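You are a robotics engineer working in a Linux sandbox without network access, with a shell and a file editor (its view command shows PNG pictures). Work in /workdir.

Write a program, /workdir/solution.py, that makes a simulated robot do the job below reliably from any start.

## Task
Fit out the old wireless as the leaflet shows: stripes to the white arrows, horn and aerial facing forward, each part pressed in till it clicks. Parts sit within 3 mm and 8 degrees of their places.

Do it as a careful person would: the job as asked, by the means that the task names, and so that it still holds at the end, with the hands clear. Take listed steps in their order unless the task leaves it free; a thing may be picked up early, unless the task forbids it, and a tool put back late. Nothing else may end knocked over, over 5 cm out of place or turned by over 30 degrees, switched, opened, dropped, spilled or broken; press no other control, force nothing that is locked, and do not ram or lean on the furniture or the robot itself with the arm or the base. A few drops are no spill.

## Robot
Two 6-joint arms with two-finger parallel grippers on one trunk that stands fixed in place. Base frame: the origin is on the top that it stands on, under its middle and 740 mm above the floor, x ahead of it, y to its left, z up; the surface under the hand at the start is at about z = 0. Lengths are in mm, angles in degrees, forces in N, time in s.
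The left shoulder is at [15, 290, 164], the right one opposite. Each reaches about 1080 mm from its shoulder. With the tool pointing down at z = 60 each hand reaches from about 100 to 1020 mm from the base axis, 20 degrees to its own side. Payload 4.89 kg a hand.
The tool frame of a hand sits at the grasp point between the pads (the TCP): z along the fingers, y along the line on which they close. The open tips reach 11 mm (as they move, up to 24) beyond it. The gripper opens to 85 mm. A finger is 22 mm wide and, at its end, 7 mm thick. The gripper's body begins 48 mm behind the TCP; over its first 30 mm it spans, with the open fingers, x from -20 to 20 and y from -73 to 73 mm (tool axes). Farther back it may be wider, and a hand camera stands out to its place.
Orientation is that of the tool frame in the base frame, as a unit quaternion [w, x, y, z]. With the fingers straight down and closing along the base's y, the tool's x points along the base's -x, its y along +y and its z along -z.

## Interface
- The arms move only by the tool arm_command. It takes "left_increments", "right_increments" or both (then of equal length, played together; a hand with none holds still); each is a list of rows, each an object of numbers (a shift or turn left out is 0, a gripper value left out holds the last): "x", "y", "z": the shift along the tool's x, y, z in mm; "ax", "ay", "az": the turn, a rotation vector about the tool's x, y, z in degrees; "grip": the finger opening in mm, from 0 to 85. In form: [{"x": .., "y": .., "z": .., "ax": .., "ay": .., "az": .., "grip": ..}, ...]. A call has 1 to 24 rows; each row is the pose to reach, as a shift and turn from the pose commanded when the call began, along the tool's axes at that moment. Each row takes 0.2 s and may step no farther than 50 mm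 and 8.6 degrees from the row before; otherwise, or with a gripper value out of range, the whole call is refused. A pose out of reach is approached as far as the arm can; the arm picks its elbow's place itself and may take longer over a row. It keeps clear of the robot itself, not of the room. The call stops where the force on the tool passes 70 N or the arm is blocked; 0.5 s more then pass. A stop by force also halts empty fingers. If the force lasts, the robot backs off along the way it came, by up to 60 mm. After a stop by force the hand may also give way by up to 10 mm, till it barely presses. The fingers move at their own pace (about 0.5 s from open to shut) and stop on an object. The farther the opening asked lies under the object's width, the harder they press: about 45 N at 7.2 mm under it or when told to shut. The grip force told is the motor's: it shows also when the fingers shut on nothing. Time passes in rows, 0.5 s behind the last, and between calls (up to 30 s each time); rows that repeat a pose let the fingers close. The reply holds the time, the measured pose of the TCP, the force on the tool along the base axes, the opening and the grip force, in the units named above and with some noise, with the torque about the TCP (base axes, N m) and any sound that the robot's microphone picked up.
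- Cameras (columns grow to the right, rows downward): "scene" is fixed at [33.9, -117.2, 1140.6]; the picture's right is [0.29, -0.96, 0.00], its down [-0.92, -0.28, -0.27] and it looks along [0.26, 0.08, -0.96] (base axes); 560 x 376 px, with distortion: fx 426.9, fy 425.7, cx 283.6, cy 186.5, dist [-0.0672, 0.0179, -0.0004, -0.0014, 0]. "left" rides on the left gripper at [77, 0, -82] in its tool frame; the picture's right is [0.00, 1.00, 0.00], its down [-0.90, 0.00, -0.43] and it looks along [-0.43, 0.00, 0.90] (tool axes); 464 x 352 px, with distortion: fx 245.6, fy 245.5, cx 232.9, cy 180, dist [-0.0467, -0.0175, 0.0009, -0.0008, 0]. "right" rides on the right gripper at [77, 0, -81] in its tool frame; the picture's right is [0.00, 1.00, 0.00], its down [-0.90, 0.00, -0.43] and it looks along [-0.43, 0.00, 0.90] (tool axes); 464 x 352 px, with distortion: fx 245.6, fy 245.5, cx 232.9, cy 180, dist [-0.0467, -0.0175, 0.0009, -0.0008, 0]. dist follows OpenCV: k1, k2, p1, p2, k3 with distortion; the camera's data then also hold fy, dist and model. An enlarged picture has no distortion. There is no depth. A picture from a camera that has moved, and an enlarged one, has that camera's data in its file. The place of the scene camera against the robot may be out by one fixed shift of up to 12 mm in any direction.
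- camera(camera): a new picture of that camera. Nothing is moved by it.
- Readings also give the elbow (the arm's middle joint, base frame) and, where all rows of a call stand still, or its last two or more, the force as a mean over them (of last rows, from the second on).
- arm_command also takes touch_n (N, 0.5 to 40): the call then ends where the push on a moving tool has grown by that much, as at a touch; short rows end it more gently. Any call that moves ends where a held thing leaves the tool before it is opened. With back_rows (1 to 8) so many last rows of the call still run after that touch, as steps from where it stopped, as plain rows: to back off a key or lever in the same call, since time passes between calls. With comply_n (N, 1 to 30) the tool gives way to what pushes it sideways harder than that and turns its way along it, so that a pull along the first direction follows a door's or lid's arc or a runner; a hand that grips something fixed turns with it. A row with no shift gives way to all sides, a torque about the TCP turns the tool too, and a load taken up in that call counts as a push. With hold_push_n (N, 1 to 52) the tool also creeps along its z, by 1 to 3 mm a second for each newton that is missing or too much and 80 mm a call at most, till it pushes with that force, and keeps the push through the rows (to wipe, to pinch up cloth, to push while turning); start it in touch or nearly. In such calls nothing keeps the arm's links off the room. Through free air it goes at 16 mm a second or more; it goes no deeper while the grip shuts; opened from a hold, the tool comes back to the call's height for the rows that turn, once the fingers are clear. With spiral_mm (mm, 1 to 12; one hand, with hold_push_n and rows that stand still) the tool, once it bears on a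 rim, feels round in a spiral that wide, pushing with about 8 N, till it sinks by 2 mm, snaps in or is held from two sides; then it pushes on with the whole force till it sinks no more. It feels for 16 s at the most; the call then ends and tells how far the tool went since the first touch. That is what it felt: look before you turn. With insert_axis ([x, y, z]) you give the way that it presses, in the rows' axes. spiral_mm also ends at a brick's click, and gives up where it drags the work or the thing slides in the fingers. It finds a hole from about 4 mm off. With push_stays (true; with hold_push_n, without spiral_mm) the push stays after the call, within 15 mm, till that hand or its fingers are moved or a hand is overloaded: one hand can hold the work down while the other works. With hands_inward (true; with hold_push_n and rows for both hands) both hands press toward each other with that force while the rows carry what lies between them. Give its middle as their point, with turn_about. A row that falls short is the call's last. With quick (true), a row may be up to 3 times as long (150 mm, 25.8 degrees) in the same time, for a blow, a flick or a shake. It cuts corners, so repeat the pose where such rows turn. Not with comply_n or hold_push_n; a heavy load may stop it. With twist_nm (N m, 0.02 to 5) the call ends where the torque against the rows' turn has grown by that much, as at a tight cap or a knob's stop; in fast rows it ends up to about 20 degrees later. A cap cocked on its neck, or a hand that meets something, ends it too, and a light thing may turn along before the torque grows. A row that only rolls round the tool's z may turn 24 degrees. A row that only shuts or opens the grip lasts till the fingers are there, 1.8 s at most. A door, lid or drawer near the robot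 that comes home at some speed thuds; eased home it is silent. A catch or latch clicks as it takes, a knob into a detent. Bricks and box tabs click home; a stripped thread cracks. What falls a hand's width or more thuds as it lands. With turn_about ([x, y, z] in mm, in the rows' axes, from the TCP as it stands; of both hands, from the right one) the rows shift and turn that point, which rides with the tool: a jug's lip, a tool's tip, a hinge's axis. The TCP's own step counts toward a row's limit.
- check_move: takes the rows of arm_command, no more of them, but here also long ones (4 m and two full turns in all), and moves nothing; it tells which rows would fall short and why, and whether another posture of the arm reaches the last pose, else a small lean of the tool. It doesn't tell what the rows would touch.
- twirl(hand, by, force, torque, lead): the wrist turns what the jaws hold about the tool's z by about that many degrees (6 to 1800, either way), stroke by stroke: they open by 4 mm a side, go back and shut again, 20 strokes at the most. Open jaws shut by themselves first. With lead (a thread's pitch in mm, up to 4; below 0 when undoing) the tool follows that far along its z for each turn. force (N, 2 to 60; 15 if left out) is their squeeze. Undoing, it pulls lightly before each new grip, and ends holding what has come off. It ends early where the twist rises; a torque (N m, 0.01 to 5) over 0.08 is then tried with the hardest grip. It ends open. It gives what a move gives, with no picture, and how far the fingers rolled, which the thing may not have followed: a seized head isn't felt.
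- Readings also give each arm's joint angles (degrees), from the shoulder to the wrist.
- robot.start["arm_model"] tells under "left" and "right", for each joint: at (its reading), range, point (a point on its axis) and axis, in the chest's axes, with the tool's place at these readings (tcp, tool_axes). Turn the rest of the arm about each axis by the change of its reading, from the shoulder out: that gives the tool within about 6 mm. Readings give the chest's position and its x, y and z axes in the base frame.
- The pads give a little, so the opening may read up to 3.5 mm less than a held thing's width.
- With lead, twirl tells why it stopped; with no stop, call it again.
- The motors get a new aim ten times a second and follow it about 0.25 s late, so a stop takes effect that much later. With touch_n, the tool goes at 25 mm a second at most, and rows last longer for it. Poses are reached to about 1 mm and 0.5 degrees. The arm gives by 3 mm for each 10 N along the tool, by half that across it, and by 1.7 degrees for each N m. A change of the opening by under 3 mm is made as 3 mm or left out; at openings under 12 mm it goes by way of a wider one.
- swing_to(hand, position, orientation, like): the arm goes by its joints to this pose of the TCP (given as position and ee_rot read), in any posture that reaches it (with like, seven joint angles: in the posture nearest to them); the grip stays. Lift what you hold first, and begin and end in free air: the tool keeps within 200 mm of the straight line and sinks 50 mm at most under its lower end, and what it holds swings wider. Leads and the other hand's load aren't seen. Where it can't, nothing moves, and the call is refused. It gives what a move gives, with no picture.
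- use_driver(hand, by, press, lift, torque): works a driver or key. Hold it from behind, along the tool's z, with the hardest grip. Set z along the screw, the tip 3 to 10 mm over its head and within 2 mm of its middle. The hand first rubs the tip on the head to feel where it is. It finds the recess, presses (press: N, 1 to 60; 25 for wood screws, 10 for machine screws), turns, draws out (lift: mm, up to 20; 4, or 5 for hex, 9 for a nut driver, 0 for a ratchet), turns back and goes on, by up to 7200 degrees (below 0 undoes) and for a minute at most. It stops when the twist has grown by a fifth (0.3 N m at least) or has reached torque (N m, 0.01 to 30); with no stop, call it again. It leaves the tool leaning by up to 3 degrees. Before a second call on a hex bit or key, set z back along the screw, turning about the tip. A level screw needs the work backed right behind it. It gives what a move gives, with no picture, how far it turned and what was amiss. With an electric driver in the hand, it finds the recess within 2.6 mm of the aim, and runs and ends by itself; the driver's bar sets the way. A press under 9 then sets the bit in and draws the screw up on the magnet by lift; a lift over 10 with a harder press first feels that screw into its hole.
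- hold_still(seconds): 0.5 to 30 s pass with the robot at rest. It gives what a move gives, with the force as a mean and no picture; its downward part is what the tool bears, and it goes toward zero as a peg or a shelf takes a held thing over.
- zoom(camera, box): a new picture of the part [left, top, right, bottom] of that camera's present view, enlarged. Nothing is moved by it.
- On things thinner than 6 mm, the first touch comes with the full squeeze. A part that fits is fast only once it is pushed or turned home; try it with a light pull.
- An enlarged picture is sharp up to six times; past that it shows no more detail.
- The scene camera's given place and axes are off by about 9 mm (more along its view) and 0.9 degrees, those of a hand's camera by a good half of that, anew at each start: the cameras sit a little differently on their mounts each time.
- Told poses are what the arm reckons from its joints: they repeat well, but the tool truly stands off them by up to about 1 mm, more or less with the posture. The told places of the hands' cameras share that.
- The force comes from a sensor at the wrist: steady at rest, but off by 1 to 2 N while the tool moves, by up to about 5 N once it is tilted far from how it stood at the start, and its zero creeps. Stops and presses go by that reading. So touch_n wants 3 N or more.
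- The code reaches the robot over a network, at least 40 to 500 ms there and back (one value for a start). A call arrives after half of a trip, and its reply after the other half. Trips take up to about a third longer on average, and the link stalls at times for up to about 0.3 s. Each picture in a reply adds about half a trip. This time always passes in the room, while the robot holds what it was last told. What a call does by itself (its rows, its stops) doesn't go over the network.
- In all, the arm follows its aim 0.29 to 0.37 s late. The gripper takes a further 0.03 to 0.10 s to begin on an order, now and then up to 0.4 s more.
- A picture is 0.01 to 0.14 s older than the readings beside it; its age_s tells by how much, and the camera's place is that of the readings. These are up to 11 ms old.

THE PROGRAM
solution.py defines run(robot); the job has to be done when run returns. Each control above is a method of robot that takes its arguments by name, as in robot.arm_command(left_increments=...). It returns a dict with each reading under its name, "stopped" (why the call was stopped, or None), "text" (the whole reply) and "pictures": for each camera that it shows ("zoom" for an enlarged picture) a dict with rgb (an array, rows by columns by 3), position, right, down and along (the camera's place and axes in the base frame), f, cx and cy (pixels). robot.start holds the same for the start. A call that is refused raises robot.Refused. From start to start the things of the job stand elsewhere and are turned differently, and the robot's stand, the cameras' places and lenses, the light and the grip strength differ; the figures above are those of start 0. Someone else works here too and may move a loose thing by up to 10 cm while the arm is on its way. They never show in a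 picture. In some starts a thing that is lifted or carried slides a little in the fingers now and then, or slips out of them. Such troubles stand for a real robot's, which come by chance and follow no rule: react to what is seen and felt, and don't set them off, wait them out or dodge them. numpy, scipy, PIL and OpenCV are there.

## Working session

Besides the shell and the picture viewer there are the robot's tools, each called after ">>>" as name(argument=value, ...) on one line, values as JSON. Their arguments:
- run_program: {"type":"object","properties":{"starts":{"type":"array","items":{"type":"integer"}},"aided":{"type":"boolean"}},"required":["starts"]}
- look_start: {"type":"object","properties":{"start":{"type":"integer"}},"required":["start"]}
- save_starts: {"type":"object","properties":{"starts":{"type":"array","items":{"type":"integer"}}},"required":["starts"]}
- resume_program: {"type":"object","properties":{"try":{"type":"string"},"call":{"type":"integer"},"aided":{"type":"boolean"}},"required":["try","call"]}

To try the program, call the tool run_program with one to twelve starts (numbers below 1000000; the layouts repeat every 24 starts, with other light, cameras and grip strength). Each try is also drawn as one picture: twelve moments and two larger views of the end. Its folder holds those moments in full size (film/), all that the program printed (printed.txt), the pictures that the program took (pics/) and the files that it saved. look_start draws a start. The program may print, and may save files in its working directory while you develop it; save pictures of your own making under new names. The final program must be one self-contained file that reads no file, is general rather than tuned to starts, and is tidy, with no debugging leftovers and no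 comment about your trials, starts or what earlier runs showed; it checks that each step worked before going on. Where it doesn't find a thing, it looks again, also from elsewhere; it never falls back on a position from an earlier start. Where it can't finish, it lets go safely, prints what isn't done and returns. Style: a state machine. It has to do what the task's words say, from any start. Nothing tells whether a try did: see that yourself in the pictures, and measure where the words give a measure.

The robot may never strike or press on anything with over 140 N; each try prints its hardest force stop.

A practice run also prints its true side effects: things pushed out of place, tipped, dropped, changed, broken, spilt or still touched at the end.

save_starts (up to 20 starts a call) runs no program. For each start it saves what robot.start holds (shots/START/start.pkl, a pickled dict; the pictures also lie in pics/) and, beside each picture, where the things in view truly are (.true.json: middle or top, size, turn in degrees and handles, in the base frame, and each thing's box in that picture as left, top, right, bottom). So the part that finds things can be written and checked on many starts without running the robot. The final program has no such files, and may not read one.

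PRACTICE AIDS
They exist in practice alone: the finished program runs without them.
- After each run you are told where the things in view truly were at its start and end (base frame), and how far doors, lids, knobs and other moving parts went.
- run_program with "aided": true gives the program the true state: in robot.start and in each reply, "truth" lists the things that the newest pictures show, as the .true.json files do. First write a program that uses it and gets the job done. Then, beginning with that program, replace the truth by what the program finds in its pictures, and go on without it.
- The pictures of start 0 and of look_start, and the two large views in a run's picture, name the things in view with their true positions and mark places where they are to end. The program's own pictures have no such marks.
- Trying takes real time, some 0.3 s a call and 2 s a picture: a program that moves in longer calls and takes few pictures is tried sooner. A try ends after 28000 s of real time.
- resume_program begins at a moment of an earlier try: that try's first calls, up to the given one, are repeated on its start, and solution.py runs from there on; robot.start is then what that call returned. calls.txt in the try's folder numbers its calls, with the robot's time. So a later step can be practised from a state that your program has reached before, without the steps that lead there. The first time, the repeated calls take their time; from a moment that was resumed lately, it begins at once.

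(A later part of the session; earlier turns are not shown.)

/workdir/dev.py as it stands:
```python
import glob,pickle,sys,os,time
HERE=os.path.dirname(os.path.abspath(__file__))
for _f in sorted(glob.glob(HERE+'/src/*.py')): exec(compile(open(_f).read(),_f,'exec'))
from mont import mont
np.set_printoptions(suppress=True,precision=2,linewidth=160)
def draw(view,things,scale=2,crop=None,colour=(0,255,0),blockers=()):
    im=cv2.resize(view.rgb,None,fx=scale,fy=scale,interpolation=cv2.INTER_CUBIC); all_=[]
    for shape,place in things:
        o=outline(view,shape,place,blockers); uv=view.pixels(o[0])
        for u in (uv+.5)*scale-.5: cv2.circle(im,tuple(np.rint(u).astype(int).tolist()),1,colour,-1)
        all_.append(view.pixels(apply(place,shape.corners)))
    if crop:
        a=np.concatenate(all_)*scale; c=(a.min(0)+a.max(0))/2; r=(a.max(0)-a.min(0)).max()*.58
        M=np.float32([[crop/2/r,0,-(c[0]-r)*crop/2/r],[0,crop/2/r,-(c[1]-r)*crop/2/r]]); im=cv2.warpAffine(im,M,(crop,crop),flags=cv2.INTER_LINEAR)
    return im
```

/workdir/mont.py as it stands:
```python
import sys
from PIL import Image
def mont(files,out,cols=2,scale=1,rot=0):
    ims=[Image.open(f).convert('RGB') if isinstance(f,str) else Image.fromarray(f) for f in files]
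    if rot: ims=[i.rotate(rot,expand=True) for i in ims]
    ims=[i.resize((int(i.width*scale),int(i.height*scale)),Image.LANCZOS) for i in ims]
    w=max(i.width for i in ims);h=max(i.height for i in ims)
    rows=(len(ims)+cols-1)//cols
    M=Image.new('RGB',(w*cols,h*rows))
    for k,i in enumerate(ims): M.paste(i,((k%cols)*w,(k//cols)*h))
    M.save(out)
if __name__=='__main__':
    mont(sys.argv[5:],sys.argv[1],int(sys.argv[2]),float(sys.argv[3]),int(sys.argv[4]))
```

>>> run_program(starts=[2,3,4,5,6,7,8,9,10,11], aided=true)

```text
start 2: the program ran to its end; ended at 332 s after 152 calls; force stops 0; side effects: none; picture: runs/008_start2/film.png
truly, at the start (base frame, mm): wireless set middle [318.0, 63.0, 47.0], turned -89.0 degrees; radio valve middle [296.0, 455.0, 27.0], turned -163.0 degrees; radio valve middle [402.0, 451.0, 27.0], turned -29.0 degrees; radio valve middle [506.0, 322.0, 21.0], turned -46.0 degrees; output valve middle [503.0, 445.0, 16.0], turned 1.0 degrees; plug-in coil middle [330.0, -250.0, 51.0], turned -90.0 degrees; plug-in coil middle [330.0, -325.0, 55.0], turned -90.0 degrees; plug-in coil middle [330.0, -175.0, 58.0], turned -90.0 degrees; small knob middle [389.0, -147.0, 23.0], turned -155.0 degrees; large tuning knob middle [180.0, -279.0, 19.0], turned 158.0 degrees; small knob middle [201.0, -185.0, 23.0], turned 34.0 degrees; loudspeaker horn middle [275.0, 370.0, 51.0], turned -160.0 degrees; frame aerial middle [430.0, -250.0, 110.0], turned -70.0 degrees; blue t-shirt middle [602.0, 96.0, 32.0], its own corners (two of the hem, then the upper outer ends) [[681.0, 100.0, 1.0], [609.0, 92.0, 1.0], [553.0, 194.0, 1.0], [657.0, 19.0, 1.0]], the middle of its top edge [518.0, 118.0, 5.0], 20%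 lying open; leaflet middle [590.0, -266.0, 133.0], turned -89.0 degrees; coil board middle [330.0, -250.0, 18.0], turned -90.0 degrees
truly, at the end (base frame, mm): wireless set middle [318.0, 63.0, 47.0], turned -89.0 degrees; radio valve middle [296.0, 455.0, 27.0], turned -163.0 degrees; radio valve middle [402.0, 451.0, 27.0], turned -29.0 degrees; radio valve middle [506.0, 322.0, 21.0], turned -46.0 degrees; output valve middle [503.0, 445.0, 16.0], turned 1.0 degrees; plug-in coil middle [330.0, -250.0, 51.0], turned -90.0 degrees; plug-in coil middle [330.0, -325.0, 55.0], turned -90.0 degrees; plug-in coil middle [330.0, -175.0, 58.0], turned -90.0 degrees; small knob middle [389.0, -147.0, 23.0], turned -155.0 degrees; large tuning knob middle [180.0, -279.0, 19.0], turned 158.0 degrees; small knob middle [201.0, -185.0, 23.0], turned 34.0 degrees; loudspeaker horn middle [275.0, 370.0, 51.0], turned -160.0 degrees; frame aerial middle [430.0, -250.0, 110.0], turned -70.0 degrees; valve board middle [340.0, 388.0, 18.0], turned -88.0 degrees; checked napkin middle [551.0, 484.0, 23.0], its own corners [[577.0, 480.0, 11.0], [573.0, 367.0, 4.0], [543.0, 597.0, 29.0], [583.0, 546.0, 0.0]], 19% lying open; leaflet middle [590.0, -266.0, 133.0], turned -89.0 degrees
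set [321.8  68.1  72. ] -89.15 3.0
set [318.2  62.4  72. ] -88.49 74.0
[ -3.3  -4.3 -12.7] [ 0.01 -0.27 -0.62]
[ 2.2  1.  11.9] [-0.18 -0.02  0.26]
survey 136.7
cpu 12.7

start 3: the program ran to its end; ended at 325 s after 156 calls; force stops 0; side effects: none; picture: runs/008_start3/film.png
truly, at the start (base frame, mm): wireless set middle [297.0, 58.0, 47.0], turned 10.0 degrees; radio valve middle [419.0, 253.0, 23.0], turned 144.0 degrees; radio valve middle [332.0, 317.0, 28.0], turned -10.0 degrees; radio valve middle [445.0, 416.0, 63.0], turned -82.0 degrees; output valve middle [260.0, 461.0, 27.0], turned -146.0 degrees; plug-in coil middle [288.0, -215.0, 20.0], turned 170.0 degrees; plug-in coil middle [315.0, -332.0, 55.0], turned -99.0 degrees; plug-in coil middle [338.0, -184.0, 58.0], turned -99.0 degrees; small knob middle [208.0, -215.0, 23.0], turned 175.0 degrees; large tuning knob middle [267.0, -319.0, 23.0], turned 88.0 degrees; small knob middle [433.0, -147.0, 18.0], turned 6.0 degrees; loudspeaker horn middle [198.0, 329.0, 51.0], turned -146.0 degrees; frame aerial middle [425.0, -273.0, 110.0], turned -79.0 degrees; leaflet middle [600.0, -265.0, 133.0], turned -90.0 degrees; blue t-shirt middle [602.0, 96.0, 32.0], its own corners (two of the hem, then the upper outer ends) [[681.0, 100.0, 1.0], [609.0, 92.0, 1.0], [553.0, 194.0, 1.0], [657.0, 19.0, 1.0]], the middle of its top edge [518.0, 118.0, 5.0], 20% lying open; coil board middle [326.0, -258.0, 18.0], turned -99.0 degrees
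truly, at the end (base frame, mm): wireless set middle [297.0, 58.0, 47.0], turned 10.0 degrees; radio valve middle [421.0, 253.0, 22.0], turned 144.0 degrees; radio valve middle [334.0, 318.0, 27.0], turned -5.0 degrees; radio valve middle [447.0, 418.0, 63.0], turned -82.0 degrees; output valve middle [262.0, 462.0, 27.0], turned -146.0 degrees; plug-in coil middle [288.0, -215.0, 20.0], turned 170.0 degrees; plug-in coil middle [315.0, -332.0, 55.0], turned -99.0 degrees; plug-in coil middle [338.0, -184.0, 58.0], turned -99.0 degrees; small knob middle [208.0, -215.0, 23.0], turned 175.0 degrees; large tuning knob middle [267.0, -319.0, 23.0], turned 88.0 degrees; small knob middle [433.0, -147.0, 18.0], turned 6.0 degrees; loudspeaker horn middle [221.0, 398.0, 52.0], turned -124.0 degrees; frame aerial middle [425.0, -273.0, 110.0], turned -79.0 degrees; valve board middle [346.0, 381.0, 18.0], turned -92.0 degrees; checked napkin middle [548.0, 484.0, 25.0], its own corners [[570.0, 482.0, 12.0], [569.0, 369.0, 4.0], [550.0, 597.0, 32.0], [583.0, 545.0, 0.0]], 19% lying open; blue t-shirt middle [602.0, 96.0, 32.0], its own corners (two of the hem, then the upper outer ends) [[681.0, 100.0, 1.0], [609.0, 92.0, 1.0], [553.0, 194.0, 1.0], [657.0, 19.0, 1.0]], the middle of its top edge [518.0, 118.0, 5.0], 20% lying open
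set [310.5  65.7  72. ] 10.59 2.6
set [297.4  59.   72. ] 10.32 82.5
[-4.9 -7.9  5.7] [ 0.58 -0.12  0.28]
[-4.8 -2.5 -6.3] [0.17 0.23 0.06]
survey 132.5
   [131 273.3] stop: stopped in row 3 (left hand): the arm was blocked (upper arm on something outside); the commanded pose is now the measured one
   [133 275.9] stop: stopped in row 3 (left hand): the arm was blocked (upper arm on something outside); the commanded pose is now the measured one
   [135 278.5] stop: stopped in row 2 (left hand): the arm was blocked (upper arm on something outside); the commanded pose is now the measured one
cpu 12.4

start 4: the program ran to its end; ended at 362 s after 150 calls; force stops 0; side effects: none; picture: runs/008_start4/film.png
truly, at the start (base frame, mm): wireless set middle [268.0, 85.0, 47.0], turned 166.0 degrees; radio valve middle [575.0, 338.0, 16.0], turned -47.0 degrees; radio valve middle [228.0, 446.0, 27.0], turned 168.0 degrees; radio valve middle [300.0, 425.0, 27.0], turned -53.0 degrees; output valve middle [446.0, 462.0, 27.0], turned 57.0 degrees; plug-in coil middle [445.0, -128.0, 20.0], turned 79.0 degrees; plug-in coil middle [337.0, -316.0, 55.0], turned -90.0 degrees; plug-in coil middle [336.0, -166.0, 58.0], turned -90.0 degrees; small knob middle [388.0, -104.0, 11.0], turned -39.0 degrees; large tuning knob middle [188.0, -326.0, 20.0], turned -80.0 degrees; small knob middle [263.0, -292.0, 23.0], turned -66.0 degrees; loudspeaker horn middle [188.0, 342.0, 51.0], turned -164.0 degrees; frame aerial middle [436.0, -240.0, 110.0], turned -70.0 degrees; leaflet middle [600.0, -265.0, 133.0], turned -90.0 degrees; blue t-shirt middle [602.0, 96.0, 32.0], its own corners (two of the hem, then the upper outer ends) [[681.0, 100.0,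 1.0], [609.0, 92.0, 1.0], [553.0, 194.0, 1.0], [657.0, 19.0, 1.0]], the middle of its top edge [518.0, 118.0, 5.0], 20% lying open; coil board middle [336.0, -241.0, 18.0], turned -90.0 degrees
truly, at the end (base frame, mm): wireless set middle [268.0, 85.0, 47.0], turned 166.0 degrees; radio valve middle [575.0, 338.0, 16.0], turned -47.0 degrees; radio valve middle [232.0, 447.0, 28.0], turned 83.0 degrees; radio valve middle [300.0, 426.0, 27.0], turned -53.0 degrees; output valve middle [447.0, 462.0, 27.0], turned 57.0 degrees; plug-in coil middle [445.0, -128.0, 20.0], turned 79.0 degrees; plug-in coil middle [337.0, -316.0, 55.0], turned -90.0 degrees; plug-in coil middle [336.0, -166.0, 58.0], turned -90.0 degrees; small knob middle [388.0, -104.0, 11.0], turned -39.0 degrees; large tuning knob middle [188.0, -326.0, 20.0], turned -80.0 degrees; small knob middle [263.0, -292.0, 23.0], turned -66.0 degrees; loudspeaker horn middle [184.0, 367.0, 50.0], turned -162.0 degrees; frame aerial middle [436.0, -240.0, 110.0], turned -70.0 degrees; checked napkin middle [549.0, 484.0, 24.0], its own corners [[571.0, 482.0, 12.0], [580.0, 370.0, 3.0], [548.0, 598.0, 31.0], [583.0, 545.0, 0.0]], 19% lying open; coil board middle [336.0, -241.0, 18.0], turned -90.0 degrees; valve board middle [333.0, 381.0, 18.0], turned -90.0 degrees
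set [270.4  86.1  72. ] 166.19 2.6
set [268.1  85.3  72. ] 166.3 84.6
[-3.4 -1.  12.5] [ 0.14  0.46 -0.07]
[ 0.8 -3.2 -7.3] [ 0.28  0.03 -0.24]
survey 146.9
cpu 12.1

start 5: the program ran to its end; ended at 322 s after 149 calls; force stops 0; side effects: none; picture: runs/008_start5/film.png
truly, at the start (base frame, mm): wireless set middle [293.0, -42.0, 47.0], turned 90.0 degrees; radio valve middle [319.0, 270.0, 60.0], turned 8.0 degrees; radio valve middle [355.0, 363.0, 27.0], turned 128.0 degrees; radio valve middle [254.0, 339.0, 27.0], turned 152.0 degrees; output valve middle [325.0, 199.0, 27.0], turned -149.0 degrees; plug-in coil middle [279.0, -270.0, 20.0], turned 77.0 degrees; plug-in coil middle [325.0, -427.0, 55.0], turned -93.0 degrees; plug-in coil middle [332.0, -277.0, 58.0], turned -93.0 degrees; small knob middle [430.0, -253.0, 23.0], turned -109.0 degrees; large tuning knob middle [275.0, -432.0, 23.0], turned 8.0 degrees; small knob middle [265.0, -364.0, 23.0], turned -83.0 degrees; loudspeaker horn middle [182.0, 234.0, 46.0], turned -177.0 degrees; frame aerial middle [428.0, -357.0, 110.0], turned -73.0 degrees; blue t-shirt middle [602.0, -4.0, 32.0], its own corners (two of the hem, then the upper outer ends) [[681.0, 0.0, 1.0], [609.0, -8.0, 1.0], [553.0, 94.0, 1.0], [657.0, -81.0, 1.0]], the middle of its top edge [518.0, 18.0, 5.0], 20% lying open; leaflet middle [600.0, -365.0, 133.0], turned -90.0 degrees; coil board middle [328.0, -352.0, 18.0], turned -93.0 degrees
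truly, at the end (base frame, mm): wireless set middle [293.0, -42.0, 47.0], turned 90.0 degrees; radio valve middle [319.0, 270.0, 60.0], turned 8.0 degrees; radio valve middle [355.0, 363.0, 27.0], turned 128.0 degrees; radio valve middle [254.0, 339.0, 27.0], turned 152.0 degrees; output valve middle [325.0, 199.0, 27.0], turned -149.0 degrees; plug-in coil middle [279.0, -270.0, 20.0], turned 77.0 degrees; plug-in coil middle [325.0, -427.0, 55.0], turned -93.0 degrees; plug-in coil middle [332.0, -277.0, 58.0], turned -93.0 degrees; small knob middle [430.0, -253.0, 23.0], turned -109.0 degrees; large tuning knob middle [275.0, -432.0, 23.0], turned 8.0 degrees; small knob middle [265.0, -364.0, 23.0], turned -83.0 degrees; loudspeaker horn middle [182.0, 234.0, 46.0], turned -177.0 degrees; frame aerial middle [428.0, -357.0, 110.0], turned -73.0 degrees; valve board middle [344.0, 279.0, 18.0], turned -86.0 degrees; checked napkin middle [548.0, 384.0, 25.0], its own corners [[570.0, 382.0, 12.0], [569.0, 269.0, 4.0], [550.0, 497.0, 32.0], [583.0, 445.0, 0.0]], 19% lying open; leaflet middle [600.0, -365.0, 133.0], turned -90.0 degrees
set [294.9 -37.5  72. ] 89.57 2.0
set [293.1 -42.2  72. ] 89.9 74.3
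[-5.  -1.4 -2.9] [ 0.05  0.05 -0.3 ]
[-0.9  5.7 -1.2] [0.06 0.04 0.61]
survey 118.2
cpu 12.0

start 6: the program ran to its end; ended at 320 s after 165 calls; force stops 0; side effects: none; picture: runs/008_start6/film.png
truly, at the start (base frame, mm): wireless set middle [262.0, 64.0, 47.0], turned -28.0 degrees; radio valve middle [545.0, 244.0, 16.0], turned -11.0 degrees; radio valve middle [273.0, 427.0, 27.0], turned -14.0 degrees; radio valve middle [450.0, 464.0, 27.0], turned 64.0 degrees; output valve middle [313.0, 430.0, 27.0], turned 165.0 degrees; plug-in coil middle [254.0, -298.0, 20.0], turned 150.0 degrees; plug-in coil middle [332.0, -323.0, 55.0], turned -91.0 degrees; plug-in coil middle [334.0, -173.0, 58.0], turned -91.0 degrees; large tuning knob middle [197.0, -370.0, 20.0], turned 115.0 degrees; small knob middle [273.0, -173.0, 23.0], turned -13.0 degrees; loudspeaker horn middle [246.0, 357.0, 51.0], turned -134.0 degrees; frame aerial middle [433.0, -250.0, 110.0], turned -71.0 degrees; blue t-shirt middle [602.0, 96.0, 32.0], its own corners (two of the hem, then the upper outer ends) [[681.0, 100.0, 1.0], [609.0, 92.0, 1.0], [554.0, 193.0, 1.0], [657.0, 19.0, 1.0]], the middle of its top edge [518.0, 118.0, 5.0], 20% lying open; leaflet middle [597.0, -252.0, 133.0], turned -91.0 degrees
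truly, at the end (base frame, mm): wireless set middle [262.0, 64.0, 47.0], turned -28.0 degrees; radio valve middle [545.0, 244.0, 16.0], turned -11.0 degrees; radio valve middle [273.0, 427.0, 27.0], turned -14.0 degrees; radio valve middle [450.0, 464.0, 27.0], turned 64.0 degrees; output valve middle [313.0, 430.0, 27.0], turned 165.0 degrees; plug-in coil middle [254.0, -298.0, 20.0], turned 150.0 degrees; plug-in coil middle [332.0, -323.0, 55.0], turned -91.0 degrees; plug-in coil middle [334.0, -173.0, 58.0], turned -91.0 degrees; small knob middle [209.0, -164.0, 23.0], turned 107.0 degrees; large tuning knob middle [197.0, -370.0, 20.0], turned 115.0 degrees; small knob middle [273.0, -173.0, 23.0], turned -13.0 degrees; loudspeaker horn middle [246.0, 357.0, 51.0], turned -134.0 degrees; frame aerial middle [433.0, -250.0, 110.0], turned -71.0 degrees; checked napkin middle [548.0, 485.0, 25.0], its own corners [[570.0, 482.0, 12.0], [569.0, 369.0, 4.0], [550.0, 598.0, 32.0], [583.0, 545.0, 0.0]], 19% lying open; valve board middle [331.0, 375.0, 18.0], turned -89.0 degrees; red tea towel middle [662.0, 721.0, -54.0], its own corners [[803.0, 727.0, -202.0], [534.0, 734.0, -211.0], [524.0, 710.0, -137.0], [799.0, 711.0, -144.0]], 6% lying open
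set [263.7  63.3  72. ] -27.98 2.5
set [261.8  63.7  72. ] -27.73 66.7
[ 2.4 -1.7 -1.7] [-0.07 -0.28 -0.3 ]
[-2.7  2.8  6.1] [-0.47  0.14  0.3 ]
survey 116.3
cpu 11.3

start 7: the program ran to its end; ended at 333 s after 152 calls; force stops 0; side effects: none; picture: runs/008_start7/film.png
truly, at the start (base frame, mm): wireless set middle [266.0, 54.0, 47.0], turned -176.0 degrees; radio valve middle [513.0, 352.0, 16.0], turned -1.0 degrees; radio valve middle [217.0, 418.0, 27.0], turned 124.0 degrees; radio valve middle [436.0, 404.0, 63.0], turned -81.0 degrees; output valve middle [175.0, 332.0, 21.0], turned -95.0 degrees; plug-in coil middle [449.0, -168.0, 20.0], turned 10.0 degrees; plug-in coil middle [330.0, -325.0, 55.0], turned -90.0 degrees; plug-in coil middle [330.0, -175.0, 58.0], turned -90.0 degrees; small knob middle [200.0, -182.0, 23.0], turned -171.0 degrees; large tuning knob middle [180.0, -331.0, 19.0], turned 107.0 degrees; small knob middle [321.0, -95.0, 11.0], turned -38.0 degrees; loudspeaker horn middle [253.0, 310.0, 101.0], turned -131.0 degrees; frame aerial middle [430.0, -250.0, 110.0], turned -70.0 degrees; blue t-shirt middle [602.0, 96.0, 32.0], its own corners (two of the hem, then the upper outer ends) [[681.0, 100.0, 1.0], [609.0, 92.0, 1.0], [553.0, 194.0, 1.0], [657.0, 19.0, 1.0]], the middle of its top edge [518.0, 118.0, 5.0], 20% lying open; leaflet middle [604.0, -250.0, 133.0], turned -89.0 degrees
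truly, at the end (base frame, mm): wireless set middle [266.0, 54.0, 47.0], turned -176.0 degrees; radio valve middle [537.0, 357.0, 16.0], turned -163.0 degrees; radio valve middle [260.0, 451.0, 27.0], turned 119.0 degrees; radio valve middle [478.0, 418.0, 63.0], turned -86.0 degrees; output valve middle [173.0, 378.0, 16.0], turned 95.0 degrees; plug-in coil middle [449.0, -168.0, 20.0], turned 10.0 degrees; plug-in coil middle [330.0, -325.0, 55.0], turned -90.0 degrees; plug-in coil middle [330.0, -175.0, 58.0], turned -90.0 degrees; small knob middle [200.0, -182.0, 23.0], turned -171.0 degrees; large tuning knob middle [180.0, -331.0, 19.0], turned 107.0 degrees; small knob middle [321.0, -95.0, 11.0], turned -38.0 degrees; loudspeaker horn middle [288.0, 340.0, 101.0], turned -138.0 degrees; frame aerial middle [430.0, -250.0, 110.0], turned -70.0 degrees; valve board middle [374.0, 389.0, 18.0], turned -96.0 degrees; leaflet middle [604.0, -250.0, 133.0], turned -89.0 degrees; checked napkin middle [557.0, 485.0, 25.0], its own corners [[583.0, 480.0, 12.0], [580.0, 367.0, 4.0], [548.0, 598.0, 30.0], [584.0, 547.0, 0.0]], 19% lying open
set [271.4  54.6  72. ] -176.03 2.4
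set [266.5  54.1  72. ] -176.03 78.7
[-3.8 -8.1 -1.7] [-0.47  0.46  0.06]
[ 0.2 -0.2  0.3] [-0.22  0.45 -0.59]
survey 136.9
cpu 11.3

start 8: the program ran to its end; ended at 323 s after 150 calls; force stops 0; side effects: none; picture: runs/008_start8/film.png
truly, at the start (base frame, mm): wireless set middle [266.0, -10.0, 47.0], turned -7.0 degrees; radio valve middle [616.0, 188.0, 16.0], turned -5.0 degrees; radio valve middle [399.0, 346.0, 28.0], turned -119.0 degrees; radio valve middle [284.0, 309.0, 27.0], turned -21.0 degrees; output valve middle [441.0, 240.0, 41.0], turned 79.0 degrees; plug-in coil middle [330.0, -350.0, 51.0], turned -90.0 degrees; plug-in coil middle [330.0, -425.0, 55.0], turned -90.0 degrees; plug-in coil middle [330.0, -275.0, 58.0], turned -90.0 degrees; small knob middle [242.0, -250.0, 23.0], turned 48.0 degrees; large tuning knob middle [195.0, -421.0, 23.0], turned -163.0 degrees; small knob middle [211.0, -345.0, 23.0], turned 77.0 degrees; loudspeaker horn middle [169.0, 281.0, 41.0], turned 135.0 degrees; frame aerial middle [430.0, -350.0, 110.0], turned -70.0 degrees; leaflet middle [600.0, -365.0, 133.0], turned -90.0 degrees; blue t-shirt middle [602.0, -4.0, 32.0], its own corners (two of the hem, then the upper outer ends) [[681.0, 0.0, 1.0], [609.0, -8.0, 1.0], [553.0, 94.0, 1.0], [657.0, -81.0, 1.0]], the middle of its top edge [518.0, 18.0, 5.0], 20% lying open; coil board middle [330.0, -350.0, 18.0], turned -90.0 degrees
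truly, at the end (base frame, mm): wireless set middle [266.0, -10.0, 47.0], turned -7.0 degrees; radio valve middle [616.0, 188.0, 16.0], turned -5.0 degrees; radio valve middle [399.0, 346.0, 28.0], turned -119.0 degrees; radio valve middle [284.0, 309.0, 27.0], turned -21.0 degrees; output valve middle [441.0, 240.0, 41.0], turned 79.0 degrees; plug-in coil middle [330.0, -350.0, 51.0], turned -90.0 degrees; plug-in coil middle [330.0, -425.0, 55.0], turned -90.0 degrees; plug-in coil middle [330.0, -275.0, 58.0], turned -90.0 degrees; small knob middle [242.0, -250.0, 23.0], turned 48.0 degrees; large tuning knob middle [195.0, -421.0, 23.0], turned -163.0 degrees; small knob middle [211.0, -345.0, 23.0], turned 77.0 degrees; loudspeaker horn middle [169.0, 281.0, 41.0], turned 135.0 degrees; frame aerial middle [430.0, -350.0, 110.0], turned -70.0 degrees; checked napkin middle [548.0, 384.0, 25.0], its own corners [[570.0, 382.0, 12.0], [569.0, 269.0, 4.0], [550.0, 497.0, 32.0], [583.0, 445.0, 0.0]], 19% lying open; coil board middle [330.0, -350.0, 18.0], turned -90.0 degrees; valve board middle [343.0, 277.0, 18.0], turned -88.0 degrees
set [268.3 -10.3  72. ] -6.14 2.3
set [266.3  -9.3  72. ] -6.59 78.5
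[ 2.3 -3.4  4.1] [-0.38 -0.38  0.38]
[-7.5 -3.8  6.1] [-0.43  0.15  0.01]
survey 129.2
cpu 10.9

start 9: the program ran to its end; ended at 404 s after 190 calls; force stops 0; side effects: none; picture: runs/008_start9/film.png
truly, at the start (base frame, mm): wireless set middle [274.0, 57.0, 47.0], turned -6.0 degrees; radio valve middle [378.0, 378.0, 41.0], turned -90.0 degrees; radio valve middle [310.0, 451.0, 27.0], turned -85.0 degrees; output valve middle [413.0, 437.0, 28.0], turned -10.0 degrees; plug-in coil middle [416.0, -149.0, 20.0], turned -161.0 degrees; plug-in coil middle [330.0, -325.0, 55.0], turned -90.0 degrees; plug-in coil middle [330.0, -175.0, 58.0], turned -90.0 degrees; small knob middle [207.0, -191.0, 23.0], turned 174.0 degrees; large tuning knob middle [270.0, -329.0, 23.0], turned -64.0 degrees; small knob middle [276.0, -226.0, 23.0], turned 45.0 degrees; frame aerial middle [430.0, -250.0, 110.0], turned -70.0 degrees; leaflet middle [592.0, -246.0, 133.0], turned -89.0 degrees; blue t-shirt middle [602.0, 95.0, 32.0], its own corners (two of the hem, then the upper outer ends) [[681.0, 100.0, 1.0], [609.0, 91.0, 1.0], [553.0, 194.0, 1.0], [657.0, 19.0, 1.0]], the middle of its top edge [518.0, 118.0, 5.0], 20% lying open; coil board middle [330.0, -250.0, 18.0], turned -90.0 degrees
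truly, at the end (base frame, mm): wireless set middle [274.0, 57.0, 47.0], turned -6.0 degrees; radio valve middle [415.0, 410.0, 41.0], turned -99.0 degrees; radio valve middle [358.0, 493.0, 27.0], turned -94.0 degrees; radio valve middle [293.0, 500.0, 27.0], turned -90.0 degrees; output valve middle [460.0, 462.0, 28.0], turned -18.0 degrees; plug-in coil middle [416.0, -149.0, 20.0], turned -161.0 degrees; plug-in coil middle [330.0, -325.0, 55.0], turned -90.0 degrees; plug-in coil middle [330.0, -175.0, 58.0], turned -90.0 degrees; small knob middle [207.0, -191.0, 23.0], turned 174.0 degrees; large tuning knob middle [270.0, -329.0, 23.0], turned -64.0 degrees; small knob middle [276.0, -226.0, 23.0], turned 45.0 degrees; loudspeaker horn middle [289.0, 375.0, 101.0], turned -160.0 degrees; frame aerial middle [430.0, -250.0, 110.0], turned -70.0 degrees; valve board middle [384.0, 415.0, 18.0], turned -103.0 degrees; checked napkin middle [570.0, 484.0, 23.0], its own corners [[600.0, 474.0, 9.0], [587.0, 365.0, 4.0], [551.0, 595.0, 27.0], [590.0, 549.0, 0.0]], 19% lying open; leaflet middle [592.0, -246.0, 133.0], turned -89.0 degrees
set [280.3  61.4  72. ] -6.54 2.4
set [274.   57.5  72. ] -6.5 74.3
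[-5.  -2.7  1.2] [ 0.42  0.15 -0.01]
[ 4.5 -2.6 11.3] [-0.18  0.09  0.28]
survey 126.5
cpu 12.6

start 10: the program ran to its end; ended at 343 s after 151 calls; force stops 0; side effects: none; picture: runs/008_start10/film.png
truly, at the start (base frame, mm): wireless set middle [324.0, 60.0, 47.0], turned -93.0 degrees; radio valve middle [397.0, 312.0, 28.0], turned -29.0 degrees; radio valve middle [388.0, 457.0, 28.0], turned 147.0 degrees; radio valve middle [296.0, 245.0, 16.0], turned 87.0 degrees; output valve middle [534.0, 283.0, 16.0], turned 137.0 degrees; plug-in coil middle [330.0, -250.0, 51.0], turned -90.0 degrees; plug-in coil middle [330.0, -325.0, 55.0], turned -90.0 degrees; plug-in coil middle [330.0, -175.0, 58.0], turned -90.0 degrees; small knob middle [217.0, -164.0, 23.0], turned 63.0 degrees; large tuning knob middle [262.0, -374.0, 20.0], turned -11.0 degrees; small knob middle [277.0, -262.0, 23.0], turned -51.0 degrees; loudspeaker horn middle [258.0, 448.0, 51.0], turned 169.0 degrees; frame aerial middle [430.0, -250.0, 110.0], turned -70.0 degrees; leaflet middle [598.0, -223.0, 133.0], turned -91.0 degrees; coil board middle [330.0, -250.0, 18.0], turned -90.0 degrees; blue t-shirt middle [602.0, 96.0, 32.0], its own corners (two of the hem, then the upper outer ends) [[681.0, 100.0, 1.0], [609.0, 92.0, 1.0], [553.0, 194.0, 1.0], [657.0, 19.0, 1.0]], the middle of its top edge [518.0, 118.0, 5.0], 20% lying open
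truly, at the end (base frame, mm): wireless set middle [324.0, 60.0, 47.0], turned -93.0 degrees; radio valve middle [397.0, 312.0, 28.0], turned -29.0 degrees; radio valve middle [388.0, 457.0, 28.0], turned 147.0 degrees; radio valve middle [296.0, 245.0, 16.0], turned 87.0 degrees; output valve middle [534.0, 283.0, 16.0], turned 137.0 degrees; plug-in coil middle [330.0, -250.0, 51.0], turned -90.0 degrees; plug-in coil middle [330.0, -325.0, 55.0], turned -90.0 degrees; plug-in coil middle [330.0, -175.0, 58.0], turned -90.0 degrees; small knob middle [217.0, -164.0, 23.0], turned 63.0 degrees; large tuning knob middle [262.0, -374.0, 20.0], turned -11.0 degrees; small knob middle [277.0, -262.0, 23.0], turned -51.0 degrees; loudspeaker horn middle [258.0, 448.0, 51.0], turned 169.0 degrees; frame aerial middle [430.0, -250.0, 110.0], turned -70.0 degrees; coil board middle [330.0, -250.0, 18.0], turned -90.0 degrees; valve board middle [330.0, 380.0, 18.0], turned -90.0 degrees; checked napkin middle [548.0, 484.0, 25.0], its own corners [[570.0, 482.0, 12.0], [569.0, 369.0, 4.0], [550.0, 597.0, 32.0], [583.0, 545.0, 0.0]], 19% lying open
set [325.4  59.3  72. ] -93.03 2.0
set [323.5  59.8  72. ] -92.88 89.4
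[ 1.7 -2.9 -8.3] [-0.18 -0.18 -0.1 ]
[-3.2  5.2  6.5] [-0.36  0.19 -0.12]
survey 146.9
cpu 12.3

start 11: the program ran to its end; ended at 351 s after 153 calls; force stops 0; side effects: none; picture: runs/008_start11/film.png
truly, at the start (base frame, mm): wireless set middle [283.0, 20.0, 47.0], turned 3.0 degrees; radio valve middle [499.0, 348.0, 15.0], turned -15.0 degrees; radio valve middle [355.0, 370.0, 63.0], turned -110.0 degrees; radio valve middle [295.0, 299.0, 27.0], turned 123.0 degrees; output valve middle [536.0, 218.0, 16.0], turned 150.0 degrees; plug-in coil middle [278.0, -359.0, 20.0], turned -50.0 degrees; plug-in coil middle [330.0, -375.0, 55.0], turned -90.0 degrees; plug-in coil middle [330.0, -225.0, 58.0], turned -90.0 degrees; small knob middle [273.0, -198.0, 23.0], turned 46.0 degrees; large tuning knob middle [197.0, -362.0, 23.0], turned 157.0 degrees; small knob middle [240.0, -300.0, 23.0], turned -90.0 degrees; loudspeaker horn middle [236.0, 381.0, 51.0], turned 8.0 degrees; frame aerial middle [430.0, -300.0, 110.0], turned -70.0 degrees; leaflet middle [605.0, -333.0, 133.0], turned -90.0 degrees; blue t-shirt middle [602.0, 46.0, 32.0], its own corners (two of the hem, then the upper outer ends) [[681.0, 50.0, 1.0], [609.0, 42.0, 1.0], [553.0, 144.0, 1.0], [657.0, -31.0, 1.0]], the middle of its top edge [518.0, 68.0, 5.0], 20% lying open; coil board middle [330.0, -300.0, 18.0], turned -90.0 degrees
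truly, at the end (base frame, mm): wireless set middle [283.0, 20.0, 47.0], turned 3.0 degrees; radio valve middle [499.0, 348.0, 15.0], turned -15.0 degrees; radio valve middle [355.0, 370.0, 63.0], turned -110.0 degrees; radio valve middle [295.0, 299.0, 27.0], turned 123.0 degrees; output valve middle [536.0, 218.0, 16.0], turned 150.0 degrees; plug-in coil middle [278.0, -359.0, 20.0], turned -50.0 degrees; plug-in coil middle [330.0, -375.0, 55.0], turned -90.0 degrees; plug-in coil middle [330.0, -225.0, 58.0], turned -90.0 degrees; small knob middle [273.0, -198.0, 23.0], turned 46.0 degrees; large tuning knob middle [197.0, -362.0, 23.0], turned 157.0 degrees; small knob middle [240.0, -300.0, 23.0], turned -90.0 degrees; loudspeaker horn middle [236.0, 381.0, 51.0], turned 8.0 degrees; frame aerial middle [430.0, -300.0, 110.0], turned -70.0 degrees; coil board middle [330.0, -300.0, 18.0], turned -90.0 degrees; valve board middle [330.0, 330.0, 18.0], turned -90.0 degrees; leaflet middle [605.0, -333.0, 133.0], turned -90.0 degrees
set [280.5  27.3  72. ] 2.59 2.7
set [283.3  19.6  72. ] 2.55 76.7
[-1.5  6.6  5.8] [-0.12 -0.34  0.04]
[-1.5 -1.2  1.2] [-0.2   0.27 -0.49]
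survey 136.2
cpu 11.7
```

```bash
cd /workdir; cat >> dev.py <<'E'
def calls(folder):
    out=[]
    with open(folder+'/calls.pkl','rb') as f:
        while True:
            try: out.append(pickle.load(f))
            except EOFError: return out
E
cat > t12.py <<'E'
from dev import *
for st in (3,4,7,9):
    C=calls(f'runs/008_start{st}'); last={}; lo=999; 
    for n,(name,kw,r) in enumerate(C):
        if 'left_joint angles' in r and n: lo=min(lo,r['left_joint angles'][0])
        for t in r.get('truth') or []:
            if t['name'] in('loudspeaker horn','valve board'):
                c=np.array(t['centre'])
                if t['name'] in last and np.abs(c-last[t['name']]).max()>1.5: print(st,n,t['name'],last[t['name']],c,t['tilt'],'least left j1 so far',lo)
                last[t['name']]=c
E
python t12.py
```

```text
3 47 loudspeaker horn [198. 329.  51.] [202. 336.  52.] 103 least left j1 so far -47.4
3 131 loudspeaker horn [203. 337.  52.] [202. 334.  52.] 102 least left j1 so far -47.5
3 133 loudspeaker horn [202. 334.  52.] [200. 331.  52.] 100 least left j1 so far -47.5
3 137 loudspeaker horn [200. 330.  52.] [202. 335.  52.] 103 least left j1 so far -47.5
3 155 loudspeaker horn [202. 335.  52.] [221. 398.  52.] 100 least left j1 so far -69.2
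4 47 loudspeaker horn [188. 342.  51.] [189. 344.  51.] 100 least left j1 so far -47.7
4 50 loudspeaker horn [189. 344.  51.] [186. 343.  51.] 99 least left j1 so far -47.7
4 136 loudspeaker horn [186. 343.  51.] [184. 367.  50.] 100 least left j1 so far -57.8
7 127 loudspeaker horn [253. 310. 101.] [269. 320. 102.] 5 least left j1 so far -32.9
7 127 valve board [335. 366.  18.] [347. 372.  18.] 0 least left j1 so far -32.9
7 130 loudspeaker horn [270. 321. 102.] [265. 317. 101.] 0 least left j1 so far -33.2
7 146 loudspeaker horn [265. 317. 101.] [292. 344. 103.] 5 least left j1 so far -47.3
7 146 valve board [348. 372.  18.] [374. 389.  18.] 0 least left j1 so far -47.3
7 149 loudspeaker horn [292. 344. 103.] [289. 340. 101.] 1 least left j1 so far -47.3
9 44 loudspeaker horn [262. 326. 101.] [286. 354. 103.] 5 least left j1 so far -47.5
9 44 valve board [346. 377.  18.] [370. 396.  18.] 0 least left j1 so far -47.5
9 115 loudspeaker horn [287. 354. 103.] [282. 350. 101.] 0 least left j1 so far -47.6
9 152 loudspeaker horn [282. 350. 101.] [293. 370. 103.] 5 least left j1 so far -53.9
9 152 valve board [370. 396.  18.] [379. 408.  18.] 0 least left j1 so far -53.9
9 153 loudspeaker horn [293. 370. 103.] [296. 379. 102.] 5 least left j1 so far -57.4
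9 153 valve board [379. 408.  18.] [384. 415.  18.] 0 least left j1 so far -57.4
9 155 loudspeaker horn [296. 379. 102.] [291. 376. 102.] 2 least left j1 so far -57.4
```

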